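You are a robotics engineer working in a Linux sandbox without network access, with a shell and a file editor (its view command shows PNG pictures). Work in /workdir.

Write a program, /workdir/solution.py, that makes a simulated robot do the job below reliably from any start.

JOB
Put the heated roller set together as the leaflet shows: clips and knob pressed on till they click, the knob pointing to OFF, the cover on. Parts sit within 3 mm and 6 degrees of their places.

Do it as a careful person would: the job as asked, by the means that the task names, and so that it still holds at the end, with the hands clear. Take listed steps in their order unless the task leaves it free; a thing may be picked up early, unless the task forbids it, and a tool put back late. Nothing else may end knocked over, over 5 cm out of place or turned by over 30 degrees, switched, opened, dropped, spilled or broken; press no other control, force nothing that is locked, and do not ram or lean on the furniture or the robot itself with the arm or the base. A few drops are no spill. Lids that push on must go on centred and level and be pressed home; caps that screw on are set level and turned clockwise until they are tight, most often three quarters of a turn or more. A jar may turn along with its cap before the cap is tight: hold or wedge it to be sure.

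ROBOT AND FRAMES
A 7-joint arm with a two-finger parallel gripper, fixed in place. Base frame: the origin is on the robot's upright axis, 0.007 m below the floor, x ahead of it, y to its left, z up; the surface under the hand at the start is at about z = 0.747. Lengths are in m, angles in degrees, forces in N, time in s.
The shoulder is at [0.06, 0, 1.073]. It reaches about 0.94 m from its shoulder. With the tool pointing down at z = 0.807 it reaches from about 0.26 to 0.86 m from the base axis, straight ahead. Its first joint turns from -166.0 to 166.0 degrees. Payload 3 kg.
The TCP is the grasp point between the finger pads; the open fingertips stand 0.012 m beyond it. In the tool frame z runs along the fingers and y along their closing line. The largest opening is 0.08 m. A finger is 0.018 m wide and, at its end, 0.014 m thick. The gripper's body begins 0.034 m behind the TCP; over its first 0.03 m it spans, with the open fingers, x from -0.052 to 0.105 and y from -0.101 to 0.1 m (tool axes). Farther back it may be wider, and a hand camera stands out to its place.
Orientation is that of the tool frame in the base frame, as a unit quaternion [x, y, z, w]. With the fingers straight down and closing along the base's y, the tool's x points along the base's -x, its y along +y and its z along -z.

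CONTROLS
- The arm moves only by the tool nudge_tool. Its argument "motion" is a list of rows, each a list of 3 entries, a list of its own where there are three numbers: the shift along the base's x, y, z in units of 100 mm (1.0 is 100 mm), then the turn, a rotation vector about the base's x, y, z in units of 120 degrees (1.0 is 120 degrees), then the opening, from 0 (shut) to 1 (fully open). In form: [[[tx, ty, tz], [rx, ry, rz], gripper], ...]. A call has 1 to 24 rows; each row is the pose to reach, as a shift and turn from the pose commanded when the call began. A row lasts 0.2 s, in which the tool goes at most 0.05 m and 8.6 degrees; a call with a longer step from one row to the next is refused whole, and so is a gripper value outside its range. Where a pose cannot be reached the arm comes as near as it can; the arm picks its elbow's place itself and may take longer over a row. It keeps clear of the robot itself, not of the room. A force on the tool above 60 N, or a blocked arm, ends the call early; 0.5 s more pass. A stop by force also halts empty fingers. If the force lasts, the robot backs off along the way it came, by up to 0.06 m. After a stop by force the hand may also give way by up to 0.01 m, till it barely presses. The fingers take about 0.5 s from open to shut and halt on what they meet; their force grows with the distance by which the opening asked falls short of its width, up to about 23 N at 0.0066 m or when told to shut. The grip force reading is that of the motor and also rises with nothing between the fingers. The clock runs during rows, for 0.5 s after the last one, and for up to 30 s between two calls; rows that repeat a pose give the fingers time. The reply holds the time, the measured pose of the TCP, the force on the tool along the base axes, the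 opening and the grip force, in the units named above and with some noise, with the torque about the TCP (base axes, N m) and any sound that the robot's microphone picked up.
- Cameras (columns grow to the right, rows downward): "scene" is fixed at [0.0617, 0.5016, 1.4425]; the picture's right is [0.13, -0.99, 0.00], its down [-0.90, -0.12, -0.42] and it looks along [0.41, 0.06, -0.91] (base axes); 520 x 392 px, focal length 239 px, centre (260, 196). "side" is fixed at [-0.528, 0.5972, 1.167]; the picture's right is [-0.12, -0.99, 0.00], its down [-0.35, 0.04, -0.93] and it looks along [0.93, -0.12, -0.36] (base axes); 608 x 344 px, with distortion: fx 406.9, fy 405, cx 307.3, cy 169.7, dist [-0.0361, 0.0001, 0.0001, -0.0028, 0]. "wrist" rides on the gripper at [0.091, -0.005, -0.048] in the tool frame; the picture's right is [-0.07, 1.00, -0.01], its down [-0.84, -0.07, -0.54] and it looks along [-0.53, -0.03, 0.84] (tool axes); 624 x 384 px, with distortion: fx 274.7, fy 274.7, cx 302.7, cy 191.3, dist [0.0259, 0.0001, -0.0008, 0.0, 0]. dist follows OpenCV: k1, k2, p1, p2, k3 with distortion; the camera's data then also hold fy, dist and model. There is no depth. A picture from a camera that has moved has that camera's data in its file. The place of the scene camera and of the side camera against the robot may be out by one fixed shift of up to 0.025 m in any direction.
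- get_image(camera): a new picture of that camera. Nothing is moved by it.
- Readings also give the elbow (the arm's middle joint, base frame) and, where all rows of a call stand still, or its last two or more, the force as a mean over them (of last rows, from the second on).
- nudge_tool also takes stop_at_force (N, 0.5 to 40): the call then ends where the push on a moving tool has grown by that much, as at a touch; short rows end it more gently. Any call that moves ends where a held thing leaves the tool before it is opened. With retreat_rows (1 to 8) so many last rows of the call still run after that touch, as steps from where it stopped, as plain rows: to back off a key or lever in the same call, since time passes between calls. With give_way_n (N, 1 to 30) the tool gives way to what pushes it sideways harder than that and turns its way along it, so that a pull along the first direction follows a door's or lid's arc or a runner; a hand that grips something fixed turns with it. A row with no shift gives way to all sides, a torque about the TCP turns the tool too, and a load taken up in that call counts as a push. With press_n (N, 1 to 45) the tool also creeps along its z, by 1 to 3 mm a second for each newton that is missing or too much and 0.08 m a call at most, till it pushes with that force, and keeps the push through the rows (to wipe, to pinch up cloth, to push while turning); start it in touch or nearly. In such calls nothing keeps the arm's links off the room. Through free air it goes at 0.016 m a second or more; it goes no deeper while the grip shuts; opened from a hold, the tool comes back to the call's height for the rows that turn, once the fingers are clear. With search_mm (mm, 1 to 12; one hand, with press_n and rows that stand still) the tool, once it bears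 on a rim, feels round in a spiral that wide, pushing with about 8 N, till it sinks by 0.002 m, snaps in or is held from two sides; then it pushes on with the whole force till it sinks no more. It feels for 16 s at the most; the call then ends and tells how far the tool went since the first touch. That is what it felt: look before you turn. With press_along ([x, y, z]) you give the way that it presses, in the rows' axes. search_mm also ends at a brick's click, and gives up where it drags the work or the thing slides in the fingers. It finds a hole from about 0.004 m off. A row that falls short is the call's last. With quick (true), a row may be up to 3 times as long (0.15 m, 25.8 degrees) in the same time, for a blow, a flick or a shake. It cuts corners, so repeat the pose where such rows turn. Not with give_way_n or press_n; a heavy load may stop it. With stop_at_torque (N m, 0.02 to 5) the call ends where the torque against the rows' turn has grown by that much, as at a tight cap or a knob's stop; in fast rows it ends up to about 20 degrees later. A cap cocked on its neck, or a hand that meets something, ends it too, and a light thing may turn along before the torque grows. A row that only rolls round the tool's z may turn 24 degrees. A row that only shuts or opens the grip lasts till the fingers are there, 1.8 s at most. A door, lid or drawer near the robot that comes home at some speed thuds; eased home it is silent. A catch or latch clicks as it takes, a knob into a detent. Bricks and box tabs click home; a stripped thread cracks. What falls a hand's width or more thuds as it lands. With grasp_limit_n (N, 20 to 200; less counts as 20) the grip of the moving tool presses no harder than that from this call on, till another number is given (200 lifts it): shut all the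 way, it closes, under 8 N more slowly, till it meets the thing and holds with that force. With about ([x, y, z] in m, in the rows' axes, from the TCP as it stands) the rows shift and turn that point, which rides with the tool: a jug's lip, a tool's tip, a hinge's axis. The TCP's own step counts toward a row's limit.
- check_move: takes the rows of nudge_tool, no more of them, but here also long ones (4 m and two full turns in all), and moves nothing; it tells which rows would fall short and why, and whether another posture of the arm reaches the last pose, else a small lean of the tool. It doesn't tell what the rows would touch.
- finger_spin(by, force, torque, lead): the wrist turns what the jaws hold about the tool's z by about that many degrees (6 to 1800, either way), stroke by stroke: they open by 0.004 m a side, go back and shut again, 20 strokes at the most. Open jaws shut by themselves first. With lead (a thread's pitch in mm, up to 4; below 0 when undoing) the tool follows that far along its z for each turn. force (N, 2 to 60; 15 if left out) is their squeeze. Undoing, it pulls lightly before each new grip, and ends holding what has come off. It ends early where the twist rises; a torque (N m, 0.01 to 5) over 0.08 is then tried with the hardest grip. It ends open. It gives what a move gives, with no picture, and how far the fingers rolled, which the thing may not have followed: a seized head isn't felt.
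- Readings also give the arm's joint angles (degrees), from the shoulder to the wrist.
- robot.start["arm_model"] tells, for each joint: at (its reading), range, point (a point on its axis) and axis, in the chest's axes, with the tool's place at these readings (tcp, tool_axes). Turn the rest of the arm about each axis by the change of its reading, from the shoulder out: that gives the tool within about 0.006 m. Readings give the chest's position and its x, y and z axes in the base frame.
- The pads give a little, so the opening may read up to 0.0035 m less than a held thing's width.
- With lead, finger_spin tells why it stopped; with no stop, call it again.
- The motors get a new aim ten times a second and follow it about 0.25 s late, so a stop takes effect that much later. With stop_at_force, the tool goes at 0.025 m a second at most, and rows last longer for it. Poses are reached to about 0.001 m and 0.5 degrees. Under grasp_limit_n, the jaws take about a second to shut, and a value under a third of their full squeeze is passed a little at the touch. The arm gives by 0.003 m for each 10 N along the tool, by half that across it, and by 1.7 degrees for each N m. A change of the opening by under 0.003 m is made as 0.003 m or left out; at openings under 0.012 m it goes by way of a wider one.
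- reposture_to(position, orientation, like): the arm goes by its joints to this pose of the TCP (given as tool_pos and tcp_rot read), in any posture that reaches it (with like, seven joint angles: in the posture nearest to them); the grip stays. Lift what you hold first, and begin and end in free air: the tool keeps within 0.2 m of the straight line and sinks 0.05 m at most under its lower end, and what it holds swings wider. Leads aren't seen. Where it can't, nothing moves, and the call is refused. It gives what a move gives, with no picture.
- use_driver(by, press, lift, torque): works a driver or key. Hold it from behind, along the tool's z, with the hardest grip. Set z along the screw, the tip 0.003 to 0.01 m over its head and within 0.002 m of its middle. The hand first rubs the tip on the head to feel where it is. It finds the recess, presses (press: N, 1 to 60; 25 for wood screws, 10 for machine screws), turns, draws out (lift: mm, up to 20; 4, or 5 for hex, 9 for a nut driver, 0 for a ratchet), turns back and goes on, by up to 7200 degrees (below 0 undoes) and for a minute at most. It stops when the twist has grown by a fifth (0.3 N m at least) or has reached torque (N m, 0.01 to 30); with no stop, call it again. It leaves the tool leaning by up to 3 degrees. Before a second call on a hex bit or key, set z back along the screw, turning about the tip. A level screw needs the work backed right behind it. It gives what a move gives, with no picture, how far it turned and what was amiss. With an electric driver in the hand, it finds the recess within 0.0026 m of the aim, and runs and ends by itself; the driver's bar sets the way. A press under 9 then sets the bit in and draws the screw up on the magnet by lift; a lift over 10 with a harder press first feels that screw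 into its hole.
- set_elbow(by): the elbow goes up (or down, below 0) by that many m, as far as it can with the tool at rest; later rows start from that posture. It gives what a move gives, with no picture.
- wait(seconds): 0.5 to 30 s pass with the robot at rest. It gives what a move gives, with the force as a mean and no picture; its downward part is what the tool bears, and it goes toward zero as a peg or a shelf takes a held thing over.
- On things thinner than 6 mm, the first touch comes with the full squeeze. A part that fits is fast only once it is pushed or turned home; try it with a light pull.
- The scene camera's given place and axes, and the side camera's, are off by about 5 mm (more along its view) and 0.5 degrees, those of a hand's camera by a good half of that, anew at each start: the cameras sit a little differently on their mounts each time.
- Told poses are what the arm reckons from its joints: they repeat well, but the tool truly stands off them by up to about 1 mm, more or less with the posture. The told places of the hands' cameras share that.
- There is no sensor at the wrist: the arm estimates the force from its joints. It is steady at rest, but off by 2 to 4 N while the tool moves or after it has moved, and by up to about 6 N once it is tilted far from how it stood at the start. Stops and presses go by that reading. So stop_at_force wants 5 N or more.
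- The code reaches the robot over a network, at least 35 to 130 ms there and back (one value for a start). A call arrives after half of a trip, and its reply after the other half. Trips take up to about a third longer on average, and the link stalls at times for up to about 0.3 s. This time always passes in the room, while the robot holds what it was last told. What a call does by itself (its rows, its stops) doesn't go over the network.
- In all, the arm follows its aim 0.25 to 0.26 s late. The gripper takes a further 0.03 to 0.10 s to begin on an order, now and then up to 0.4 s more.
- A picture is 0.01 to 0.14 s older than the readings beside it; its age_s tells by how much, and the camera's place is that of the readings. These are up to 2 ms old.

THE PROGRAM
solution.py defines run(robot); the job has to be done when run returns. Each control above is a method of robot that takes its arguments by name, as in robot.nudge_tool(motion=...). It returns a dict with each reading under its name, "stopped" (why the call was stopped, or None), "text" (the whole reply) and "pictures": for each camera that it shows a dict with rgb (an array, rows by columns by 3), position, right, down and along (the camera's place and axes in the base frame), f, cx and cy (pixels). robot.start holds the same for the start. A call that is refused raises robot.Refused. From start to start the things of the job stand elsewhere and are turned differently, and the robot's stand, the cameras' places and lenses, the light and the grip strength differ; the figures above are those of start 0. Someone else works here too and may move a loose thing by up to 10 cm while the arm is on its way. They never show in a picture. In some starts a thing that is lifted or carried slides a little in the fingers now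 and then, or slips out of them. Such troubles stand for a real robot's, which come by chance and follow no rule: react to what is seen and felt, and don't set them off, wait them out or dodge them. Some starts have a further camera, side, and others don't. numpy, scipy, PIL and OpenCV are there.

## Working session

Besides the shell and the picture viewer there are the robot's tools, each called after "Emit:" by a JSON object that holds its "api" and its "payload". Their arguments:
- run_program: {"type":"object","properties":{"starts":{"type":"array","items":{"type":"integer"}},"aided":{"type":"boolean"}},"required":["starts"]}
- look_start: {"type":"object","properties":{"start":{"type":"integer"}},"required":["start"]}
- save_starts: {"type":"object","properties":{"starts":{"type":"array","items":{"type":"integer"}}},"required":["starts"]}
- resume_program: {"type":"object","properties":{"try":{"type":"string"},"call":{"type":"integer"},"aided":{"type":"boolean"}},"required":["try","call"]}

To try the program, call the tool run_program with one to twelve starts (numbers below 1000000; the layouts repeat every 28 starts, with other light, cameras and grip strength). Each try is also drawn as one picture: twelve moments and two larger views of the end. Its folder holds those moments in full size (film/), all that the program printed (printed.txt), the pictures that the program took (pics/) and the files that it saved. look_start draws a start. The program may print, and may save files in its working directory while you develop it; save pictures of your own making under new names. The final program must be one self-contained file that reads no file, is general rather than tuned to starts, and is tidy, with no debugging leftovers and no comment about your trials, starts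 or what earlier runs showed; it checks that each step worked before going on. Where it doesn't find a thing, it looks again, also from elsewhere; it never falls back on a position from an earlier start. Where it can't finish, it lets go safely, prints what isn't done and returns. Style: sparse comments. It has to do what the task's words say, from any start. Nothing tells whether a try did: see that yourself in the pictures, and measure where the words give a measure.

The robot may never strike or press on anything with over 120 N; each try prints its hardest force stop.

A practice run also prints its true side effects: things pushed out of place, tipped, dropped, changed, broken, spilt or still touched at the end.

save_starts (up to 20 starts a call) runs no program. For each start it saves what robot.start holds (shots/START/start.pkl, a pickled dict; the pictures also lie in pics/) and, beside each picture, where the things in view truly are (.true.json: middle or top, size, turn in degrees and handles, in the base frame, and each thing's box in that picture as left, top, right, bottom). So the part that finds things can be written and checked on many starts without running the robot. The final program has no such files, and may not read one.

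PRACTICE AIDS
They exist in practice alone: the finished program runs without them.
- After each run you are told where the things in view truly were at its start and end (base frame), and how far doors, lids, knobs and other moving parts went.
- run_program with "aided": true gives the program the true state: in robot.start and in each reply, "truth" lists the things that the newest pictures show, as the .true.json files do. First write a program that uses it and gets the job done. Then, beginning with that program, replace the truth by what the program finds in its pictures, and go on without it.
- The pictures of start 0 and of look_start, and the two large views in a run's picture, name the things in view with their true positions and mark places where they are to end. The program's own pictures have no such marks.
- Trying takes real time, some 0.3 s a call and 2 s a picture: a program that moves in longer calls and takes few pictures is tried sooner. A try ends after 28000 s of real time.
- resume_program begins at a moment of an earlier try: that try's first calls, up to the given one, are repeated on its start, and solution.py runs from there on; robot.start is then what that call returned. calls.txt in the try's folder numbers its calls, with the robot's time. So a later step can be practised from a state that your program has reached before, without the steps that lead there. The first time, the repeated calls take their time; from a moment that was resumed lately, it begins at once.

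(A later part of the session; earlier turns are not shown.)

View /workdir/tmp/a.png

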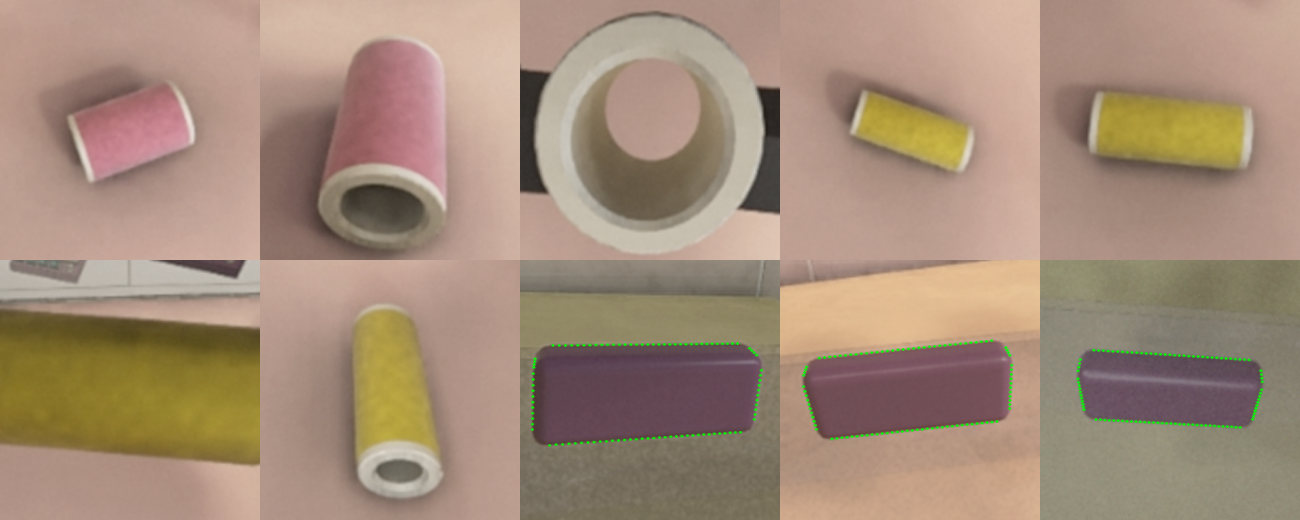

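```bash
cd /workdir/dev; cat build.sh; wc -l src/*.py; cat src/10_geom.py src/20_models.py src/30_vision.py
```

```text
#!/bin/bash
# build.sh [final] [extra.py]
cd /workdir/dev
if [ "$1" = final ]; then cat src/*.py | grep -v '#D$' > ../solution.py; else cat src/*.py $1 wrap.py > ../solution.py; fi
python -m py_compile ../solution.py && wc -l ../solution.py
  256 src/10_geom.py
   39 src/20_models.py
  234 src/30_vision.py
  264 src/40_detect.py
  137 src/50_arm.py
  222 src/60_plan.py
  385 src/70_job.py
 1537 total
"""Assembles the heated roller set: rollers, clips, knob and cover, in the leaflet's order.

Every part is a small solid model that is fitted to the edges in the wrist camera's
pictures. The same models keep the hand clear of the things around it.
"""
import collections
import contextlib
import functools
import itertools

import cv2
import numpy as np
from scipy.spatial.transform import Rotation

MM = 0.001
EYE = np.eye(3)
X, Y, Z = EYE
CUBE = np.array(list(itertools.product((-1, 0, 1), repeat=3)))
SHOULDER = np.array([0.06, 0.0, 1.073])


# ---------------------------------------------------------------- geometry

def first(pair):
    return pair[0]


def norm(v):
    return np.linalg.norm(v, axis=-1)


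def unit(v):
    return v / (norm(v)[..., None] + 1e-12)


def dot(a, b):
    return np.sum(a * b, axis=-1)


def turn(rotvec):
    """The matrix of a rotation vector given in degrees."""
    return cv2.Rodrigues(np.radians(np.asarray(rotvec, float)))[0]


def rotvec(matrix):
    return Rotation.from_matrix(matrix).as_rotvec(degrees=True)


def swing(a, b):
    """The shortest rotation that takes direction a to direction b."""
    axis = np.cross(a, b)
    return turn(unit(axis) * np.degrees(np.arctan2(norm(axis), a @ b)))


def wrap(angle):
    return (angle + 180.0) % 360.0 - 180.0


def heading(v):
    return np.degrees(np.arctan2(v[1], v[0]))


def toward(angle):
    return np.array([np.cos(np.radians(angle)), np.sin(np.radians(angle)), 0.0])


def azimuth(p):
    return heading(p - SHOULDER)


def radius(p):
    return norm((p - SHOULDER)[..., :2])


def at_height(p, z):
    return np.array([p[0], p[1], z])


def spread(limit, step):
    n = int(round(limit / step))
    return np.arange(-n, n + 1) * step


class Solid:
    """A box, or a cylinder along z, with rounded edges. Measures are given in mm."""

    def __init__(self, colour, centre, half, bevel, is_round):
        self.colour, self.is_round = colour, is_round
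        self.centre, self.half, self.bevel = np.array(centre) * MM, np.array(half) * MM, bevel * MM

    def distance(self, points):
        q = np.abs(points - self.centre)
        if self.is_round:
            q = np.stack([np.hypot(q[:, 0], q[:, 1]), q[:, 2]], 1) - self.half[1:]
        else:
            q = q - self.half
        return norm(np.maximum(q, 0)) + np.minimum(q.max(1), 0)

    def hit(self, origin, rays):
        o = origin - self.centre
        rays = rays + 1e-12
        a, b = (-self.half - o) / rays, (self.half - o) / rays
        near, far = np.minimum(a, b).max(1), np.maximum(a, b).min(1)
        if self.is_round:
            flat = dot(rays[:, :2], rays[:, :2])
            mid = -(rays[:, :2] @ o[:2]) / flat
            room = mid ** 2 - (o[:2] @ o[:2] - self.half[0] ** 2) / flat
            chord = np.where(room > 0, np.sqrt(np.abs(room)), -1.0)
            near, far = np.maximum(near, mid - chord), np.minimum(far, mid + chord)
        return np.where((near < far) & (near > 0), near, np.inf)

    def edges(self, spacing):
        """Rows of: a point on the core of an edge, and the normals of the two faces that meet there."""
        core, rows = self.half - self.bevel, []
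        if self.is_round:
            count = max(12, int(2 * np.pi * self.half[0] / spacing))
            for k, end in itertools.product(range(count), (Z, -Z)):
                out = toward(360 * k / count)
                rows.append((self.centre + (out + end) * core, out, end))
            return rows
        for axis, sa, sb in itertools.product(range(3), (1, -1), (1, -1)):
            a, b = sa * EYE[axis - 1], sb * EYE[axis - 2]
            count = int(2 * core[axis] / spacing + 0.37)
            for k in range(count):
                along = EYE[axis] * ((2 * k + 1) / count - 1)
                rows.append((self.centre + (a + b + along) * core, a, b))
        return rows

    def flanks(self, eye, spacing):
        """Points and normals of the two lines along which a cylinder's side is seen edge on."""
        to_eye = (eye - self.centre) * [1, 1, 0]
        count = int(2 * (self.half[2] - self.bevel) / spacing + 0.37)
        if not self.is_round or count == 0 or norm(to_eye) < 1.5 * self.half[0]:
            return np.zeros((0, 3)), np.zeros((0, 3))
        open_by = np.degrees(np.arccos(self.half[0] / norm(to_eye)))
        normals = np.repeat([toward(heading(to_eye) + s * open_by) for s in (1, -1)], count, 0)
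        heights = np.tile((2 * np.arange(count) + 1) / count - 1, 2) * (self.half[2] - self.bevel)
        return self.centre + normals * self.half[0] + heights[:, None] * Z, normals


def box(colour, x, y, half_x, half_y, bottom, top, bevel=0.0):
    return Solid(colour, (x, y, (bottom + top) / 2), (half_x, half_y, (top - bottom) / 2), bevel, False)


def cylinder(colour, x, y, r, bottom, top, bevel=0.0):
    return Solid(colour, (x, y, (bottom + top) / 2), (r, r, (top - bottom) / 2), bevel, True)


def bounds(solids):
    return np.min([s.centre - s.half for s in solids], 0), np.max([s.centre + s.half for s in solids], 0)


class Shape:
    """Solids around an origin in the middle of the underside. Colours in `faint` give no edges."""

    def __init__(self, name, solids, spacing=2.0, faint=()):
        self.name, self.solids, self.spacing = name, solids, spacing * MM
        self.colour, self.is_round = solids[0].colour, solids[0].is_round
        self.low, self.high = bounds(solids)
        low, high = bounds([s for s in solids if s.colour == self.colour])
        self.spot, self.spot_radius = (low + high) / 2, norm(high - low) / 2
        self.drawn = [k for k, s in enumerate(solids) if s.colour not in faint]
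        rows = [(k, row) for k in self.drawn for row in solids[k].edges(self.spacing)]
        self.owner = np.array([k for k, _ in rows], int)
        self.rows = np.array([row for _, row in rows]).reshape(-1, 3, 3)
        self.bevel = np.array([solids[k].bevel for k in self.owner])

    def outline(self, eye):
        """Silhouette points, the same without rounding, outward normals, tangents and their solids."""
        core, a, b = self.rows.transpose(1, 0, 2)
        sharp = core + (a + b) * self.bevel[:, None]
        keep = (dot(a, sharp - eye) < 0) != (dot(b, sharp - eye) < 0)
        core, a, b, sharp = core[keep], a[keep], b[keep], sharp[keep]
        tangent = np.cross(a, b)
        normal = unit(np.cross(tangent, sharp - eye))
        normal *= np.sign(dot(normal, a + b))[:, None]
        pieces = [(core + normal * self.bevel[keep, None], sharp, normal, tangent, self.owner[keep])]
        for k in self.drawn:
            p, n = self.solids[k].flanks(eye, self.spacing)
            pieces.append((p, p, n, np.tile(Z, (len(p), 1)), np.full(len(p), k)))
        return [np.concatenate(column) for column in zip(*pieces)]


class Body:
    """A shape with a pose and a scale."""

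    def __init__(self, shape, p, R=EYE, scale=1.0):
        self.shape, self.p, self.R, self.scale = shape, np.asarray(p, float), R, scale

    def world(self, points):
        return self.p + self.scale * np.asarray(points) @ self.R.T

    def local(self, points):
        return (points - self.p) @ self.R / self.scale

    def carried(self, p, R):
        """This body, given in the frame (p, R), in the frame outside."""
        return Body(self.shape, p + R @ self.p, R @ self.R, self.scale)

    def within(self, p, R):
        return Body(self.shape, (self.p - p) @ R, R.T @ self.R, self.scale)

    def moved(self, shift, R=EYE, about=None):
        about = self.middle if about is None else about
        return Body(self.shape, about + shift + R @ (self.p - about), R @ self.R, self.scale)

    def distance(self, points):
        local = self.local(points)
        return self.scale * np.min([s.distance(local) for s in self.shape.solids], 0)

    @property
    def middle(self):
        return self.world((self.shape.low + self.shape.high) / 2)

    @property
    def size(self):
        return (self.shape.high - self.shape.low) * self.scale

    def extent(self, direction):
        """How far it reaches from its middle in a direction."""
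        half = np.abs(direction @ self.R) * self.size / 2
        return np.hypot(*half[:2]) + half[2] if self.shape.is_round else half.sum()

    @property
    def bottom(self):
        return self.middle[2] - self.extent(Z)

    @property
    def top(self):
        return self.middle[2] + self.extent(Z)

    @property
    def tilt(self):
        return np.degrees(np.arccos(np.clip(self.R[2, 2], -1, 1)))

    @property
    def spins(self):
        """Whether a turn about the vertical leaves its form as it is."""
        return self.shape.is_round and abs(self.R[2, 2]) > 0.9


def trace(bodies, origin, rays):
    """For each ray the distance to the first hit, the index of the body and the colour there."""
    depth, which = np.full(len(rays), np.inf), np.full(len(rays), -1)
    colour = np.full(len(rays), "", "U8")
    for k, body in enumerate(bodies):
        near = np.flatnonzero(norm(np.cross(rays, body.middle - origin)) < norm(body.size) / 2)
        o, local = body.local(origin), rays[near] @ body.R
        for solid in body.shape.solids if len(near) else ():
            t = solid.hit(o, local) * body.scale
            first = t < depth[near]
            depth[near[first]], which[near[first]], colour[near[first]] = t[first], k, solid.colour
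    return depth, which, colour



# ---------------------------------------------------------------- the parts, in mm at scale 1

TINTS = {"plum": (0.35, -1, 0.4), "pink": (0.8, -1, 0.2), "blue": (-0.25, -0.03, 0.28), "yellow": (0.5, 0.5, -1),
         "teal": (-0.22, 0.24, -0.02), "cream": (-0.4, 0.4, 0.5), "red": (1, -1.2, 0)}
ROLLER_RADII = {"pink": (19.0, 13.0), "blue": (15.5, 10.0), "yellow": (12.5, 7.0)}
POSTS = ([(c, 58 * k - 87, 54) for k, c in enumerate(("pink", "blue", "pink", "pink"))]
         + [(c, 47 * k - 94, -2) for k, c in enumerate(("yellow", "blue", "yellow", "blue", "yellow"))])
BAYS = [(44 * k - 96, -68) for k in range(4)]
SHAFT = (96, -66)
BODY_TOP, DECK_TOP, RAIL_TOP, COLLAR_TOP, SHAFT_TOP, POST_TOP = 31.1, 38.2, 44.4, 32.7, 42.7, 79.0

BASE = Shape("base", [box("plum", 0, 0, 129.7, 93.7, 0, BODY_TOP, 7), box("plum", 0, 26, 118, 57.5, 20, 37.5, 0.8),
                      box("grey", 0, 26, 114, 54, 37.5, DECK_TOP), box("cream", -30, -68.1, 88.3, 3, BODY_TOP, RAIL_TOP, 0.5),
                      cylinder("cream", *SHAFT, 7.9, BODY_TOP, COLLAR_TOP, 0.3),
                      cylinder("steel", *SHAFT, 3.6, COLLAR_TOP, SHAFT_TOP, 0.2)]
             + [box("cream", 44 * k - 118, -68.1, 4.5, 8, BODY_TOP, 39.5, 1.6) for k in range(5)]
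             + [cylinder("steel", x, y, ROLLER_RADII[c][1] - 0.6, 30, POST_TOP, 1.8) for c, x, y in POSTS], 3.1)
POST = Shape("post", [cylinder("steel", 0, 0, 6.4, 0, POST_TOP - DECK_TOP)])
ROLLERS = {c: Shape(c + " roller", [cylinder(c, 0, 0, r + 0.2, 2.7, 59.3), cylinder("cream", 0, 0, r + 0.1, 59.3, 61.8, 0.7),
                                    cylinder("cream", 0, 0, r + 0.1, 0.2, 2.7, 0.7), cylinder("bore", 0, 0, bore, 0, 62)])
           for c, (r, bore) in ROLLER_RADII.items()}
CLIP = Shape("clip", [box("teal", 0, 0, 16.4, 10.6, 14.7, 19.6, 1.8)]
             + [box("teal", 0, 8.7 * s, 10.8, 1.8, 18.6, 33.9, 1.5) for s in (1, -1)]
             + [box("teal", 7.22 * k, 7.4 * s, 2, 3.1, 0, 15.7, 1.4) for s in (1, -1) for k in range(-2, 3)], 1.2)
KNOB = Shape("knob", [cylinder("cream", 0, 0, 14, 0, 16, 1), cylinder("red", 0, 0, 5, 16, 16.05)], 1.5, faint=("red",))
COVER = Shape("cover", [box("plum", 0, 0, 29, 6.3, 80, 100, 2), box("clear", 0, 0, 122.6, 62.6, 0, 80, 1.5)], 3.1)
PARTS = {COVER: 1, CLIP: 4, **{shape: 3 for shape in ROLLERS.values()}, KNOB: 1}


def hand_solids(gap):
    """The hand in the tool frame: fingertips, fingers, body, rear box, stalk and camera."""
    y = gap / 2 / MM
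    return ([box("hand", 0, s * (y + 7), 9, 7, -7, 12) for s in (1, -1)]
            + [box("hand", 0, s * (y + 16), 10.5, 10.5, -36, -7) for s in (1, -1)]
            + [box("hand", 0, 0, 20, 101, -60, -35), box("hand", 0, 0, 30, 104, -104, -60),
               box("hand", -37, 0, 15, 19, -92, -46), box("hand", 55, 0, 25, 8, -100, -68),
               box("hand", 92, 0, 19, 21, -90, -42)])


# ---------------------------------------------------------------- pictures

def sample(image, uv, nearest=False):
    uv = np.asarray(uv, np.float32)
    flat = uv.reshape(-1, 2)
    padded = np.resize(flat, (len(flat) // 1024 + 1, 1024, 2))
    out = cv2.remap(image, padded, None, cv2.INTER_NEAREST if nearest else cv2.INTER_LINEAR)
    return out.reshape((-1,) + image.shape[2:])[:len(flat)].reshape(uv.shape[:-1] + image.shape[2:])


class View:
    """A picture with its camera. A wrist picture also knows the tool's pose and what the hand hides."""

    def __init__(self, picture, tool=None, gap=0.0):
        self.rgb = np.asarray(picture["rgb"], np.float32)
        self.told = (np.array(picture["position"], float), Rotation.from_matrix(
            np.array([picture[k] for k in ("right", "down", "along")], float).T).as_matrix())
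        self.eye, self.axes = self.told
        self.focal = np.array([picture["f"], picture.get("fy", picture["f"])])
        self.centre = np.array([picture["cx"], picture["cy"]]) - 0.5
        self.dist = np.array(picture.get("dist", np.zeros(5)), float)
        self.tool = tool
        self.clear = np.zeros(self.rgb.shape[:2], np.float32)
        self.clear[3:-3, 3:-3] = 1
        for solid in hand_solids(gap)[:5] if tool else ():
            corners = solid.centre + (solid.half + 0.0025) * CUBE
            points = self.project(tool[0] + corners @ tool[1].T)
            cv2.fillConvexPoly(self.clear, cv2.convexHull(points.astype(np.int32)), 0)
        soft = cv2.GaussianBlur(self.rgb, (0, 0), 0.7)
        self.logs = np.log(soft + 14)
        logs = self.logs - 0.65 * self.logs.mean(2, keepdims=True)
        gx, gy = (cv2.Sobel(logs, cv2.CV_32F, k, 1 - k, scale=1 / 8) for k in (1, 0))
        self.tensor = np.dstack([dot(gx, gx), dot(gx, gy), dot(gy, gy)])

    def remount(self, mount):
        """Applies the camera's mounting error: a shift and a rotation vector in the tool frame."""
        self.eye = self.told[0] + self.tool[1] @ mount[:3]
        self.axes = turn(self.tool[1] @ mount[3:]) @ self.told[1]

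    def project(self, points):
        q = (points - self.eye.astype(points.dtype)) @ self.axes.astype(points.dtype)
        x, y = (q[..., k] / np.maximum(q[..., 2], 0.005) for k in (0, 1))
        k1, k2, p1, p2, k3 = self.dist.tolist()
        r = np.minimum(x * x + y * y, 2.6)
        gain = 1 + r * (k1 + r * (k2 + r * k3)) + 2 * (p1 * np.clip(y, -2, 2) + p2 * np.clip(x, -2, 2))
        return np.stack([x * gain + p2 * r, y * gain + p1 * r], -1) * self.focal + self.centre

    def shows(self, points):
        return sample(self.clear, self.project(points)) > 0.99

    def tint(self, colour):
        """A picture that is bright where the colour prevails."""
        return self.logs @ np.array(TINTS[colour], np.float32)

    def contrast(self, uv, normal):
        """The strength of an edge across `normal` at these pixels."""
        t = sample(self.tensor, uv)
        nx, ny = normal[..., 0], normal[..., 1]
        across = np.maximum(t[..., 0] * nx * nx + 2 * t[..., 1] * nx * ny + t[..., 2] * ny * ny, 0)
        return across ** 1.5 / (t[..., 0] + t[..., 2] + 1e-9)


def opaque(bodies):
    return [b for b in bodies if b.shape is not COVER]


class Outline:
    """The edges of a body that a view should show, given the other bodies."""

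    def __init__(self, view, body, others=()):
        local, sharp, normal, tangent, owner = body.shape.outline(body.local(view.eye))
        points, sharp, normal = body.world(local), body.world(sharp), normal @ body.R.T
        colour = np.array([s.colour for s in body.shape.solids])[owner]
        distance = norm(points - view.eye)
        pixel = normal * distance[:, None] / view.focal[0]
        bodies = [body] + opaque(others)
        _, which, inside = trace(bodies, view.eye, unit(points - 0.8 * pixel - view.eye))
        depth, _, outside = trace(bodies, view.eye, unit(sharp + 1.5 * pixel - view.eye))
        keep = (which == 0) & (inside == colour) & (outside != colour) & (depth > distance - 0.012)
        self.whole = max(1, np.sum(keep | (which > 0)))
        keep &= view.shows(points)
        self.view, self.local = view, local[keep]
        self.usual = np.where(colour[keep] == "clear", 0.012, 0.03)
        self.uv = view.project(points[keep])
        along = view.project(points[keep] + 1e-4 * tangent[keep] @ body.R.T) - self.uv
        self.normal = unit(along[:, ::-1] * [1, -1])
        self.normal *= np.sign(dot(self.normal, view.project((points + pixel)[keep]) - self.uv))[:, None]

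    def match(self, reach):
        """The nearest strong edge across each sample, within `reach` pixels, and its weight."""
        steps = spread(reach + 2, 0.25)
        line = self.uv[:, None] + steps[:, None] * self.normal[:, None]
        sideways = self.normal[:, None, ::-1] * [1, -1]
        strength = sum(self.view.contrast(line + k * sideways, self.normal[:, None]) for k in (-1, 0, 1)) / 3
        peak = (strength >= np.roll(strength, 1, 1)) & (strength > np.roll(strength, -1, 1)) & (np.abs(steps) <= reach)
        evidence = peak * strength / (strength + self.usual[:, None])
        best = np.argmax(evidence * np.exp(-0.4 * (steps / reach) ** 2), 1)
        rgb = sum(sample(self.view.rgb, line + k * sideways) for k in (-1, 0, 1))
        rgb -= 0.5 * rgb.mean(2, keepdims=True)
        slope = norm(np.roll(rgb, 2, 1) - np.roll(rgb, -2, 1))[:, 2:-2] ** 2 + 1e-6
        offset = steps[best]
        for _ in range(3):
            pull = slope * np.exp(-0.5 * (steps[2:-2] - offset[:, None]) ** 2)
            offset = pull @ steps[2:-2] / pull.sum(1)
        return offset, evidence[np.arange(len(best)), best]

    def equations(self, body, offset, weight, reach):
        """Robustly weighted misses in pixels, the points, and the misses' gradients by the points."""
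        points = body.world(self.local)
        uv = self.view.project(points)
        miss = dot(uv - self.uv, self.normal) - offset
        slope = np.stack([dot(self.view.project(points + 1e-5 * e) - uv, self.normal) for e in EYE], 1) / 1e-5
        w = weight / np.sqrt(1 + (miss / (0.25 * reach)) ** 2)
        return w * miss, points, w[:, None] * slope

    def quality(self):
        """The share of the visible edges that the picture confirms."""
        if len(self.uv) < 12:
            return 0.0
        offset, weight = self.match(2.0)
        return float(np.mean((np.abs(offset) < 1.2) & (weight > 0.3)))


def twist_rows(slope, arm, frame):
    return np.hstack([slope @ frame, np.radians(np.cross(arm, slope) @ frame)])


def fit(views, body, others, shift, angle, frame=EYE, about=None, reaches=(4.0, 2.5, 2.0)):
    """Fits a body to the edges. `shift` and `angle` tell how far it may be off along the frame's axes."""
    about = body.middle if about is None else about
    sigma, x, start = np.concatenate([shift, angle]), np.zeros(6), body
    for reach in reaches:
        outlines = [o for o in (Outline(v, body, others) for v in views) if len(o.uv) >= 8]
        matches = [o.match(reach) for o in outlines]
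        for _ in range(4):
            H, g = np.eye(6), x.copy()
            for outline, match in zip(outlines, matches):
                miss, points, slope = outline.equations(body, *match, reach)
                J = twist_rows(slope, points - about, frame) * sigma
                H, g = H + J.T @ J, g + J.T @ miss
            x = x - np.linalg.solve(H, g)
            body = start.moved(frame @ (x * sigma)[:3], turn(frame @ (x * sigma)[3:]), about)
    return body


def lattice(limit, step, a=X, b=Y):
    u = spread(limit, step)
    return (u[:, None, None] * a + u[None, :, None] * b).reshape(-1, 3)


class Template:
    """Scores poses near a body's own by its edges and by the contrast of its colour."""

    def __init__(self, view, body, others):
        marked = body.shape is KNOB and body.tilt < 45
        own = "red" if marked else body.shape.colour
        self.view, self.body, self.tint = view, body, view.tint(own)
        outline = Outline(view, body, others)
        few = slice(None, None, len(outline.uv) // 200 + 1)
        self.edges, self.normal = body.world(outline.local[few]), np.float32(outline.normal[few])
        self.usual = np.float32(outline.usual[few])
        centre, size = body.world(body.shape.spot), 1.15 * body.shape.spot_radius
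        side = unit(np.cross(centre - view.eye, view.axes[:, 1]))
        grid = lattice(size, size / 12, side, unit(np.cross(centre - view.eye, side)))
        rays = unit(centre + grid[norm(grid) <= size] - view.eye)
        depth, which, colour = trace([body] + opaque(others), view.eye, rays)
        depth = np.where(which == 0, depth, norm(centre - view.eye))
        used = which == 0 if marked else which <= 0
        self.points, self.inside = (view.eye + rays * depth[:, None])[used], np.float32(colour[used] == own)

    def scores(self, shifts, R):
        view, middle = self.view, self.body.middle

        def pixels(points):
            uv = view.project((middle + (points - middle) @ R.T).astype(np.float32) + np.float32(shifts)[:, None])
            return uv, sample(view.clear, uv, nearest=True)

        uv, seen = pixels(self.edges)
        strength = view.contrast(uv, self.normal)
        edges = np.sum(seen * strength / (strength + self.usual), 1) / (0.7 * seen.sum(1) + 0.3 * len(self.edges) + 1)
        uv, seen = pixels(self.points)
        w = seen / (seen.sum(1, keepdims=True) + 1e-6)
        a, b = (x - dot(w, x)[:, None] for x in (sample(self.tint, uv), self.inside))
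        return edges + dot(w * a, b) / np.sqrt((dot(w * a, a) + 0.0004) * (dot(w * b, b) + 0.01))

    def best(self, shifts, turns=(EYE,)):
        scores = np.array([self.scores(shifts, R) for R in turns])
        k, n = np.unravel_index(np.argmax(scores), scores.shape)
        return scores[k, n], self.body.moved(shifts[n], turns[k])


def home_in(view, body, others, shift, angle, depth=0.0, frame=EYE):
    """Searches in the frame's plane in ever finer steps, also along the line of sight if a depth is given."""
    while True:
        along = [unit(body.middle - view.eye) * d for d in spread(depth, depth / 2)] if depth else [0 * Z]
        shifts = np.concatenate([lattice(shift, shift / 3, frame[:, 0], frame[:, 1]) + d for d in along])
        turns = [turn(frame[:, 2] * a) for a in spread(angle, angle / 3)] if angle else [EYE]
        score, body = Template(view, body, others).best(shifts, turns)
        if shift < 0.003:
            return score, body
        shift, angle, depth = 0.4 * shift, 0.4 * angle, 0.5 * depth


def calibrate(views, base):
    """Finds the base's pose and scale together with the camera's mounting error."""
    count = len(views)
    sigma = np.array([0.02] * 3 + [0.02, 0.02, 10, 0.04] + [0.003] * 3 + [0.4] * 3 + ([0.0002] * 3 + [0.02] * 3) * count)
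    x, start = np.zeros(len(sigma)), base
    seen_as = [home_in(v, base, (), 0.018, 4, 0.02)[1] for v in views]
    seen_as = [fit([v], b, (), [0.006] * 3, [0.3, 0.3, 3], reaches=(6.0, 4.0, 3.0)) for v, b in zip(views, seen_as)]
    for reach in (3.0, 2.5, 2.0, 2.0):
        outlines = [Outline(v, b) for v, b in zip(views, seen_as)]
        matches = [o.match(reach) for o in outlines]
        for step in range(6):
            value = x * sigma
            base = Body(BASE, start.p + value[:3], turn(value[3:6]) @ start.R, start.scale * (1 + value[6]))
            mount = value[7:13]
            H, g = np.eye(len(x)), x.copy()
            for k, (outline, match) in enumerate(zip(outlines, matches)):
                view, own = outline.view, slice(13 + 6 * k, 19 + 6 * k)
                view.remount(mount)
                seen_as[k] = base.moved(value[own][:3], turn(value[own][3:]), view.eye)
                miss, points, slope = outline.equations(seen_as[k], *match, reach if step else 40.0)
                J = np.zeros((len(miss), len(x)))
                J[:, :6], J[:, 6] = twist_rows(slope, points - base.p, EYE), dot(slope, points - base.p)
                J[:, 7:13] = -twist_rows(slope, points - view.eye, view.tool[1])
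                J[:, own] = twist_rows(slope, points - view.eye, EYE)
                H, g = H + (J * sigma).T @ (J * sigma), g + (J * sigma).T @ miss
            x = x - np.linalg.solve(H, g)
    return base, mount, min(Outline(v, b).quality() for v, b in zip(views, seen_as))
```

```bash
cd /workdir/dev; cat src/40_detect.py src/50_arm.py
```

```text
# ---------------------------------------------------------------- finding things

def rest_poses(shape, any_way):
    """The ways in which a shape usually lies on a flat top, or all of them."""
    ways = {BASE: [(X * 0, 360)], COVER: [(X * 0, 180)], KNOB: [(X * 0, 1), (X * 90, 360), (X * 180, 1)],
            CLIP: [(X * 90, 360), (X * 0, 180), (X * 180, 180), (Y * 90, 360)]}.get(shape, [(X * 0, 1), (X * 90, 180)])
    return [turn(Z * yaw) @ turn(way) for way, span in (ways if any_way else ways[:1]) for yaw in range(0, span, 20)]


def resting(body, floor):
    return body.moved(Z * (floor - body.bottom))


def flipped(body):
    return body.moved(0 * Z, turn(body.R[:, 0] * 180))


def seeds(view, shape, floor, known, allowed):
    """Rays toward the spots of a shape's colour that no known body explains, the clearest first."""
    found = []
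    for colour, level, size in [("red", shape.high[2], 4)] * (shape is KNOB) + [(shape.colour, shape.spot[2], 10)]:
        height = floor + level
        ahead = view.eye + view.axes[:, 2] * (height - view.eye[2]) / min(view.axes[2, 2], -0.5)
        grid = at_height(ahead, height) + lattice(1.4 * abs(view.eye[2] - height) + 0.05, shape.spot_radius / 9)
        grid = np.float32(grid.reshape(round(len(grid) ** 0.5), -1, 3))
        uv = view.project(grid)
        seen = sample(view.clear, uv, nearest=True)
        tint, weight = (cv2.GaussianBlur(x, (0, 0), 0.28 * size) for x in (sample(view.tint(colour), uv) * seen, seen))
        tint /= weight + 1e-4
        ring = [np.roll(tint, np.int32(np.round(size * toward(a)[:2])), (0, 1)) for a in range(0, 360, 45)]
        spot = (tint - 0.5 * (np.sort(ring, 0)[-2] + np.sort(ring, 0)[-3])) * seen
        peaks = (spot == cv2.dilate(spot, np.ones((11, 11)))) & (spot > 0.015) & allowed(grid)
        rays = unit(grid[peaks][np.argsort(-spot[peaks])] + Z * (shape.spot[2] - level) - view.eye)
        _, which, hit = trace(known, view.eye, rays)
        found += list(rays[(which < 0) | (hit == "clear")][:5])
    return found


def guess(view, shape, ray, floor, scale, known, any_way=False):
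    """The resting pose of a shape that best explains what is seen along a ray, after its score."""
    reach = 0.5 * shape.spot_radius
    tried = []
    for R in rest_poses(shape, any_way):
        body = resting(Body(shape, np.zeros(3), R, scale), floor)
        spot = body.world(shape.spot)
        body = body.moved(view.eye + ray * (spot[2] - view.eye[2]) / ray[2] - spot)
        tried.append(Template(view, body, known).best(lattice(reach, reach / 7)))
    tried = sorted(tried, key=first, reverse=True)[:3]
    if tried[0][0] < 0.55:
        return tried[0]
    depth = 0.03 if shape is BASE else 0
    return max((home_in(view, b, known, 0.3 * reach, 0 if b.spins else 12, depth) for _, b in tried), key=first)


def settle(views, body, others):
    """Fits a body that rests on a known level."""
    return fit(views, body, others, [0.004, 0.004, 1e-6], [1e-3, 1e-3, 1e-3 if body.spins else 5])


def evidence(views, body, others):
    """The share of a body's edges that is confirmed by the views that show it. None if none does."""
    outlines = [Outline(v, body, others) for v in views]
    shown = [o for o in outlines if len(o.uv) >= max(12, 0.45 * o.whole)]
    return np.average([o.quality() for o in shown], weights=[len(o.uv) for o in shown]) if shown else None


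def pointed(view, knob):
    """The knob turned so that its y runs along the red pointer. None if no pointer shows."""
    face = lattice(0.013, 0.00025)
    face = face[norm(face) < 0.0125]
    points = knob.world(face + KNOB.high[2] * Z)
    seen = view.shows(points)
    if seen.mean() < 0.5:
        return None
    face, red = face[seen], sample(view.tint("red"), view.project(points[seen]))
    red -= np.median(red)
    weight = np.clip(red / (red.max() + 1e-6), 0.25, 0.7) - 0.25
    if red.max() < 0.15 or weight.mean() > 0.12:
        return None
    centre = np.average(face, 0, weight)
    sizes, axes = np.linalg.eigh(np.cov(face.T, aweights=weight))
    if norm(centre) > 0.006 or sizes[2] < 1.3 * sizes[1]:
        return None
    along = axes[:, 2] * np.sign(axes[:, 2] @ centre / 0.002 + weight @ ((face - centre) @ axes[:, 2]) ** 3
                                 / (0.4 * weight.sum() * sizes[2] ** 1.5))
    return Body(KNOB, knob.p, knob.R @ turn(Z * (heading(along) - 90)), knob.scale)


def oriented(view, body):
    """Settles what a round part's outline leaves open. A roller's ends are alike, so the handier one is its top."""
    if body.shape is KNOB and not 45 < body.tilt < 135:
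        upright = body if body.tilt < 90 else flipped(body)
        return pointed(view, upright) or flipped(upright)
    if body.shape is KNOB:
        facing = body if body.R[:, 2] @ (view.eye - body.middle) > 0 else flipped(body)
        return facing if pointed(view, facing) else flipped(facing)
    if body.shape.is_round and body.R[:, 2] @ (3 * Z - toward(azimuth(body.p))) < 0:
        return flipped(body)
    return body


def find_base(view, floor, scale):
    for ray in seeds(view, BASE, floor, [], lambda p: (radius(p) > 0.3) & (radius(p) < 0.95)):
        score, base = guess(view, BASE, ray, floor, scale, [])
        if score > 1.15:
            base = fit([view], base, (), [0.02] * 3, [0.01, 0.01, 3])
            if (evidence([view], base, ()) or 0) > 0.6:
                return base
    return None


class Ground:
    """A map of the open table, and of the leaflet and other clutter that rise behind it."""

    CELL, SPAN = 0.01, 1.25

    def __init__(self, views, base):
        self.height = base.p[2]
        grid = at_height(SHOULDER, self.height) + lattice(self.SPAN, self.CELL)
        self.grid = grid.reshape(round(len(grid) ** 0.5), -1, 3)
        beside = np.abs(base.distance(grid) - 0.035).reshape(self.grid.shape[:2]) < 0.015
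        self.bare = np.zeros_like(beside)
        for view in sorted(views, key=lambda v: norm(v.eye - base.p)):
            rough = cv2.blur(np.sqrt(view.tensor[..., 0] + view.tensor[..., 2]), (4, 4))
            smooth = (rough < 0.004 + 1.4 * np.percentile(rough, 20)) & (view.clear > 0)
            count, labels = cv2.connectedComponents(cv2.erode(np.uint8(smooth), np.ones((3, 3))), connectivity=4)
            labels = sample(np.float32(labels), view.project(self.grid), nearest=True).astype(int)
            votes = np.bincount(labels[self.bare | beside & (radius(self.grid) < radius(base.p))], minlength=count)
            self.bare |= (votes[labels] >= 25) & (labels > 0)
        self.explain([base])

    def explain(self, bodies):
        """Counts the places of these bodies as open table."""
        for body in bodies:
            self.bare |= body.distance(self.grid.reshape(-1, 3)).reshape(self.bare.shape) < 0.02
        disc = cv2.getStructuringElement(cv2.MORPH_ELLIPSE, (17, 17))
        clutter = cv2.dilate(cv2.morphologyEx(np.uint8(~self.bare), cv2.MORPH_OPEN, disc), np.ones((3, 3))) & ~self.bare
        inside, outside = (cv2.distanceTransform(m, cv2.DIST_L2, 5) * self.CELL for m in (clutter, 1 - clutter))
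        behind = np.any([self.read(np.float32(self.bare), SHOULDER + k * (self.grid - SHOULDER))
                         for k in (0.6, 0.7, 0.8, 0.9)], 0)
        self.margins, self.rise = outside - inside, np.float32(1.7 * (inside * behind - 0.015))

    def read(self, layer, points):
        return sample(layer, ((points - SHOULDER)[..., 1::-1] + self.SPAN) / self.CELL)

    def margin(self, points):
        """How far inside the open table these points are."""
        return self.read(self.margins, points)

    def clearance(self, points):
        rise = self.read(self.rise, points)
        return np.min(0.5 * (points[:, 2] - self.height - rise), where=rise > 0, initial=1.0)


class Scene:
    """What is known of the set. Mounted parts are kept in the base's frame, a held one in the tool's."""

    def __init__(self, base, ground):
        self.base, self.ground = base, ground
        self.loose, self.mounted, self.held = [], [], None
        self.last_lost = base.p

    def on_base(self, body):
        return body.carried(self.base.p, self.base.R)

    def bodies(self, without=None, view=None):
        held = [self.held.carried(*view.tool)] if self.held and view else []
        return [b for b in [self.base] + [self.on_base(m) for m in self.mounted] + self.loose + held if b is not without]

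    def missing(self):
        shapes = [b.shape for b in self.loose + self.mounted + [self.held] if b]
        return {shape: n - shapes.count(shape) for shape, n in PARTS.items() if shapes.count(shape) < n}

    def nearest(self, shape, *points):
        """The loose parts of a shape, by their distance from these points."""
        return sorted((b for b in self.loose if b.shape is shape), key=lambda b: norm((b.middle - points)[:, :2]).sum())

    def replace(self, old, new):
        self.loose = [b for b in self.loose if b is not old] + ([new] if new else [])

    def search(self, views, any_way):
        """Looks for the missing parts on the table in these views."""
        ground = self.ground
        for shape, count in self.missing().items():
            known, found = self.bodies(view=views[-1]), []
            rim = -0.005 if any_way and shape is not COVER else -0.015 - shape.high[0]
            for view in views:
                sure = [b for score, b in found if score > 2.2]
                for ray in seeds(view, shape, ground.height, known + sure, lambda p: ground.margin(p) > rim):
                    score, body = guess(view, shape, ray, ground.height, self.base.scale, known, any_way)
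                    body = score > 0.75 and oriented(view, settle([view], body, known))
                    if not body or body.tilt > 45 and shape is not CLIP and not any_way:
                        continue
                    proof = evidence(views, body, known) or 0
                    unusual = 0.25 * (body.tilt > 45 and shape is not CLIP)
                    if proof > 0.5 + 0.5 * unusual and score + proof > 1.72 + unusual:
                        found.append((score + proof - unusual, body))
            for score, body in sorted(found, key=first, reverse=True):
                if count and min(b.distance(body.middle[None])[0] for b in self.bodies()) > 0.005:
                    note('found', shape.name, round(score, 2), body)  #D
                    self.loose.append(body)
                    count -= 1

    def follow_base(self, view):
        """Updates the base from a view that shows it. False if it is no longer there."""
        others = self.bodies(self.base, view)
        if len(Outline(view, self.base, others).uv) < 120:
            return True
        for shift, yaw in ((0, 0), (0.015, 5), (0.05, 15), (0.11, 30)):
            base = home_in(view, self.base, others, shift, yaw)[1] if shift else self.base
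            around = [m.carried(base.p, base.R) for m in self.mounted] + others[len(self.mounted):]
            base = settle([view], base, around)
            outline = Outline(view, base, around)
            if shift: note('base lost', shift, len(outline.uv), outline.quality())  #D
            if len(outline.uv) >= 80 and outline.quality() > 0.55:
                self.base = base
                return True
        return False

    def follow(self, view, body):
        """A loose body as a view shows it now. None if it is no longer there."""
        others = self.bodies(body, view)
        outline = Outline(view, body, others)
        if (norm(body.middle - view.eye) > 0.42 or len(outline.uv) < 0.7 * outline.whole
                or not view.shows(body.world(body.shape.spot))):
            return body
        score, seen = home_in(view, body, others, 0.006, 0 if body.spins else 6)
        seen = settle([view], seen, others)
        quality = Outline(view, seen, others).quality()
        if quality < (0.68 if score < 0.9 or body.shape is CLIP else 0.4):
            note('lost', body.shape.name, round(score, 2), round(quality, 2), body)  #D
            self.last_lost = body.middle
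            return None
        return seen.shape is KNOB and seen.tilt < 10 and pointed(view, seen) or seen

    def follow_held(self, view, doubt=False):
        """Updates the held part. It is taken to sit as it was gripped unless the view speaks against that."""
        (p, R), others = view.tool, self.bodies()
        body = self.held.carried(p, R)
        slid = home_in(view, body, others, 0.008, 4 if body.shape is COVER else 12, frame=R[:, [2, 0, 1]])[1]
        fits = [fit([view], b, others, [0.002, 0.0004, 0.002], [0.1, 3, 0.1], R, p, (reach, 3.0, 2.0))
                for b, reach in ((body, 7.0), (slid, 4.0))]
        before, *quality = (Outline(view, b, others).quality() for b in [body] + fits)
        best = int(quality[1] > quality[0] + 0.08)
        ends = body.shape.high[2] * np.array([0 * Z, Z])
        moved = norm(np.cross(fits[best].world(ends) - body.world(ends), unit(body.world(ends) - view.eye))).max()
        note('held', *[x for b in fits for x in ((b.p - body.p) @ R / MM, round(rotvec(b.R @ body.R.T) @ R[:, 1], 1))], np.round([before] + quality, 2).tolist(), round(moved / MM, 1))  #D
        if quality[best] > max(0.6, before + 0.1) and moved > (0.0008 if doubt else 0.0016):
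            note('SLID')  #D
            self.held = fits[best].within(p, R)

    def seated(self, view, seat):
        """Whether a view shows a part on this seat."""
        goal = self.on_base(seat)
        others = [b for b in self.bodies() if norm(b.p - goal.p) > 0.001]
        score, body = home_in(view, goal, others, 0.002, 0)
        body = settle([view], body, others)
        if seat.shape is KNOB:
            body = pointed(view, body)
        note('seated', round(score, 2), body and ((body.p - goal.p) @ goal.R / MM), body and rotvec(body.R @ goal.R.T)[2], body and Outline(view, body, others).quality())  #D
        return bool(body and score > 0.7 and norm(body.p - goal.p) < 0.003 and norm(rotvec(body.R @ goal.R.T)) < 6
                    and Outline(view, body, others).quality() > 0.35)


# ---------------------------------------------------------------- the arm

class Pose:
    """A tool pose with a level closing line. A positive pitch points the fingers toward the yaw."""

    def __init__(self, p, yaw, pitch=0.0):
        self.p, self.pitch = np.asarray(p, float), pitch
        self.twist = 45 + wrap(yaw - azimuth(self.p) - 45)
        self.yaw = azimuth(self.p) + self.twist
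        self.R = turn(Z * yaw) @ turn(Y * (180 - pitch))

    def shifted(self, shift):
        return Pose(self.p + shift, self.yaw, self.pitch)

    def wrist(self, swivel=0.0):
        outward = np.cross(self.R[:, 2], toward(azimuth(self.p) + swivel + 90))
        return self.p - 0.207 * self.R[:, 2] - 0.088 * unit(outward)

    @property
    def reachable(self):
        return -105 < self.twist < 195 and norm(self.wrist() - SHOULDER) < 0.714 and radius(self.p) > 0.24


@functools.lru_cache(None)
def hand_points(gap_mm):
    """Points on the undersides and flanks of the hand, in the tool frame."""
    points = []
    for solid in hand_solids(gap_mm * MM):
        step = 0.004 if solid.half.max() < 0.016 else 0.009
        cube = np.array(list(itertools.product(*(np.linspace(-1, 1, int(2 * h / step) + 2) for h in solid.half))))
        points.append(solid.centre + solid.half * cube[(np.abs(cube[:, :2]).max(1) == 1) | (cube[:, 2] == 1)])
    return np.concatenate(points)


def hand_at(pose, gap):
    return pose.p + hand_points(round(gap / MM)) @ pose.R.T


def clearance(pose, gap, bodies, ground):
    """The least distance, up to 0.02 m, from the hand and wrist to the bodies and the clutter."""
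    hand = hand_at(pose, gap)
    wrist = np.array([pose.wrist(s) for s in (-40, 0, 40)] + [pose.p - d * pose.R[:, 2] for d in (0.15, 0.2, 0.25)])
    least = min(0.02, ground.clearance(hand), ground.clearance(wrist) - 0.05)
    for body in bodies:
        outside = np.abs((hand - body.middle) @ body.R) - body.size / 2
        near = hand[outside.max(1) < least]
        if len(near):
            least = min(least, body.distance(near).min())
        if body.top > wrist[:, 2].min() - 0.075:
            least = min(least, body.distance(wrist).min() - 0.055)
    return least


def between(poses, step, angle):
    """The poses after the first, with as many put between them as the step and angle ask for."""
    path = []
    for a, b in zip(poses, poses[1:]):
        count = int(max(norm(b.p - a.p) / step, np.hypot(b.yaw - a.yaw, b.pitch - a.pitch) / angle)) + 1
        for k in np.arange(1, count + 1) / count:
            path.append(Pose(a.p + k * (b.p - a.p), a.yaw + k * (b.yaw - a.yaw), a.pitch + k * (b.pitch - a.pitch)))
    return path


class Arm:
    def __init__(self, robot):
        self.robot, self.mount, self.clicks = robot, np.zeros(6), 0
        self.read(robot.start)
        self.opening = self.gap

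    def read(self, reply):
        self.p, self.R = np.array(reply["tool_pos"], float), Rotation.from_quat(reply["tcp_rot"]).as_matrix()
        self.gap, self.stopped = reply["finger_gap"], reply.get("stopped")
        self.force = np.array(reply["force"], float)
        self.clicks += any(word in str(reply.get("heard")) for word in ("snap", "click"))
        yaw = heading(self.R[:, 1]) - 90
        self.pose = Pose(self.p, yaw, np.degrees(np.arctan2(self.R[:, 2] @ toward(yaw), -self.R[2, 2])))

    def row(self, shift, rotation):
        return [(shift * 10).tolist(), (rotation / 120).tolist(), float(np.clip(self.opening / 0.08, 0, 1))]

    def rows(self, poses):
        rows, rotation = [], np.zeros(3)
        for pose in poses:
            short = rotvec(pose.R @ self.R.T)
            rotation = min((short + k * unit(short) for k in (0, -360, 360)), key=lambda r: norm(r - rotation))
            rows.append(self.row(pose.p - self.p, rotation))
        return rows

    def can_reach(self, poses):
        path = between([self.pose] + poses, 1.0, 100)
        try:
            return "fall short" not in self.robot.check_move(motion=self.rows(path[:24]))["text"]
        except self.robot.Refused:
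            return False

    def move(self, *goals, step=0.04, **options):
        """Goes through the goals and tells whether the last one was reached."""
        path = between([self.pose, *goals], step, 7.5)
        for k in range(0, len(path), 22):
            piece = path[k:k + 22]
            self.read(self.robot.nudge_tool(motion=self.rows(piece), **options))
            if self.stopped or norm(self.p - piece[-1].p) > 0.006:
                note('halt', str(self.stopped)[:90], (self.p - piece[-1].p) / MM, self.force)  #D
                return False
        return True

    def nudge(self, *shifts, **options):
        """Shifts the commanded pose, which differs from the measured one while the tool presses."""
        self.read(self.robot.nudge_tool(motion=[self.row(shift, 0 * Z) for shift in shifts], **options))

    def grip(self, opening):
        self.opening = opening
        for _ in range(3):
            before = self.gap
            self.nudge(0 * Z, 0 * Z)
            if abs(self.gap - opening) < 0.002 or opening == 0 and self.gap < before - 0.002:
                break

    def press(self, limit):
        """Pushes down ever harder, giving way sideways, until something clicks or the force reaches the limit."""
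        clicks, sunk = self.clicks, np.zeros(3)
        while self.clicks == clicks and self.force[2] < limit and sunk[2] > -0.04:
            shift = at_height(np.clip(0.00015 * self.force, -0.001, 0.001),
                              -np.clip(0.0004 * (limit - self.force[2]), 0.001, 0.004))
            self.nudge(shift)
            note('press', self.p[2] * 1e3 % 100, self.force, self.clicks - clicks)  #D
            if self.stopped:
                return
            sunk += shift
        self.nudge(-sunk / 2, -sunk)

    def view(self):
        view = View(self.robot.get_image(camera="wrist")["pictures"]["wrist"], (self.p, self.R), self.gap)
        view.remount(self.mount)
        return view
```

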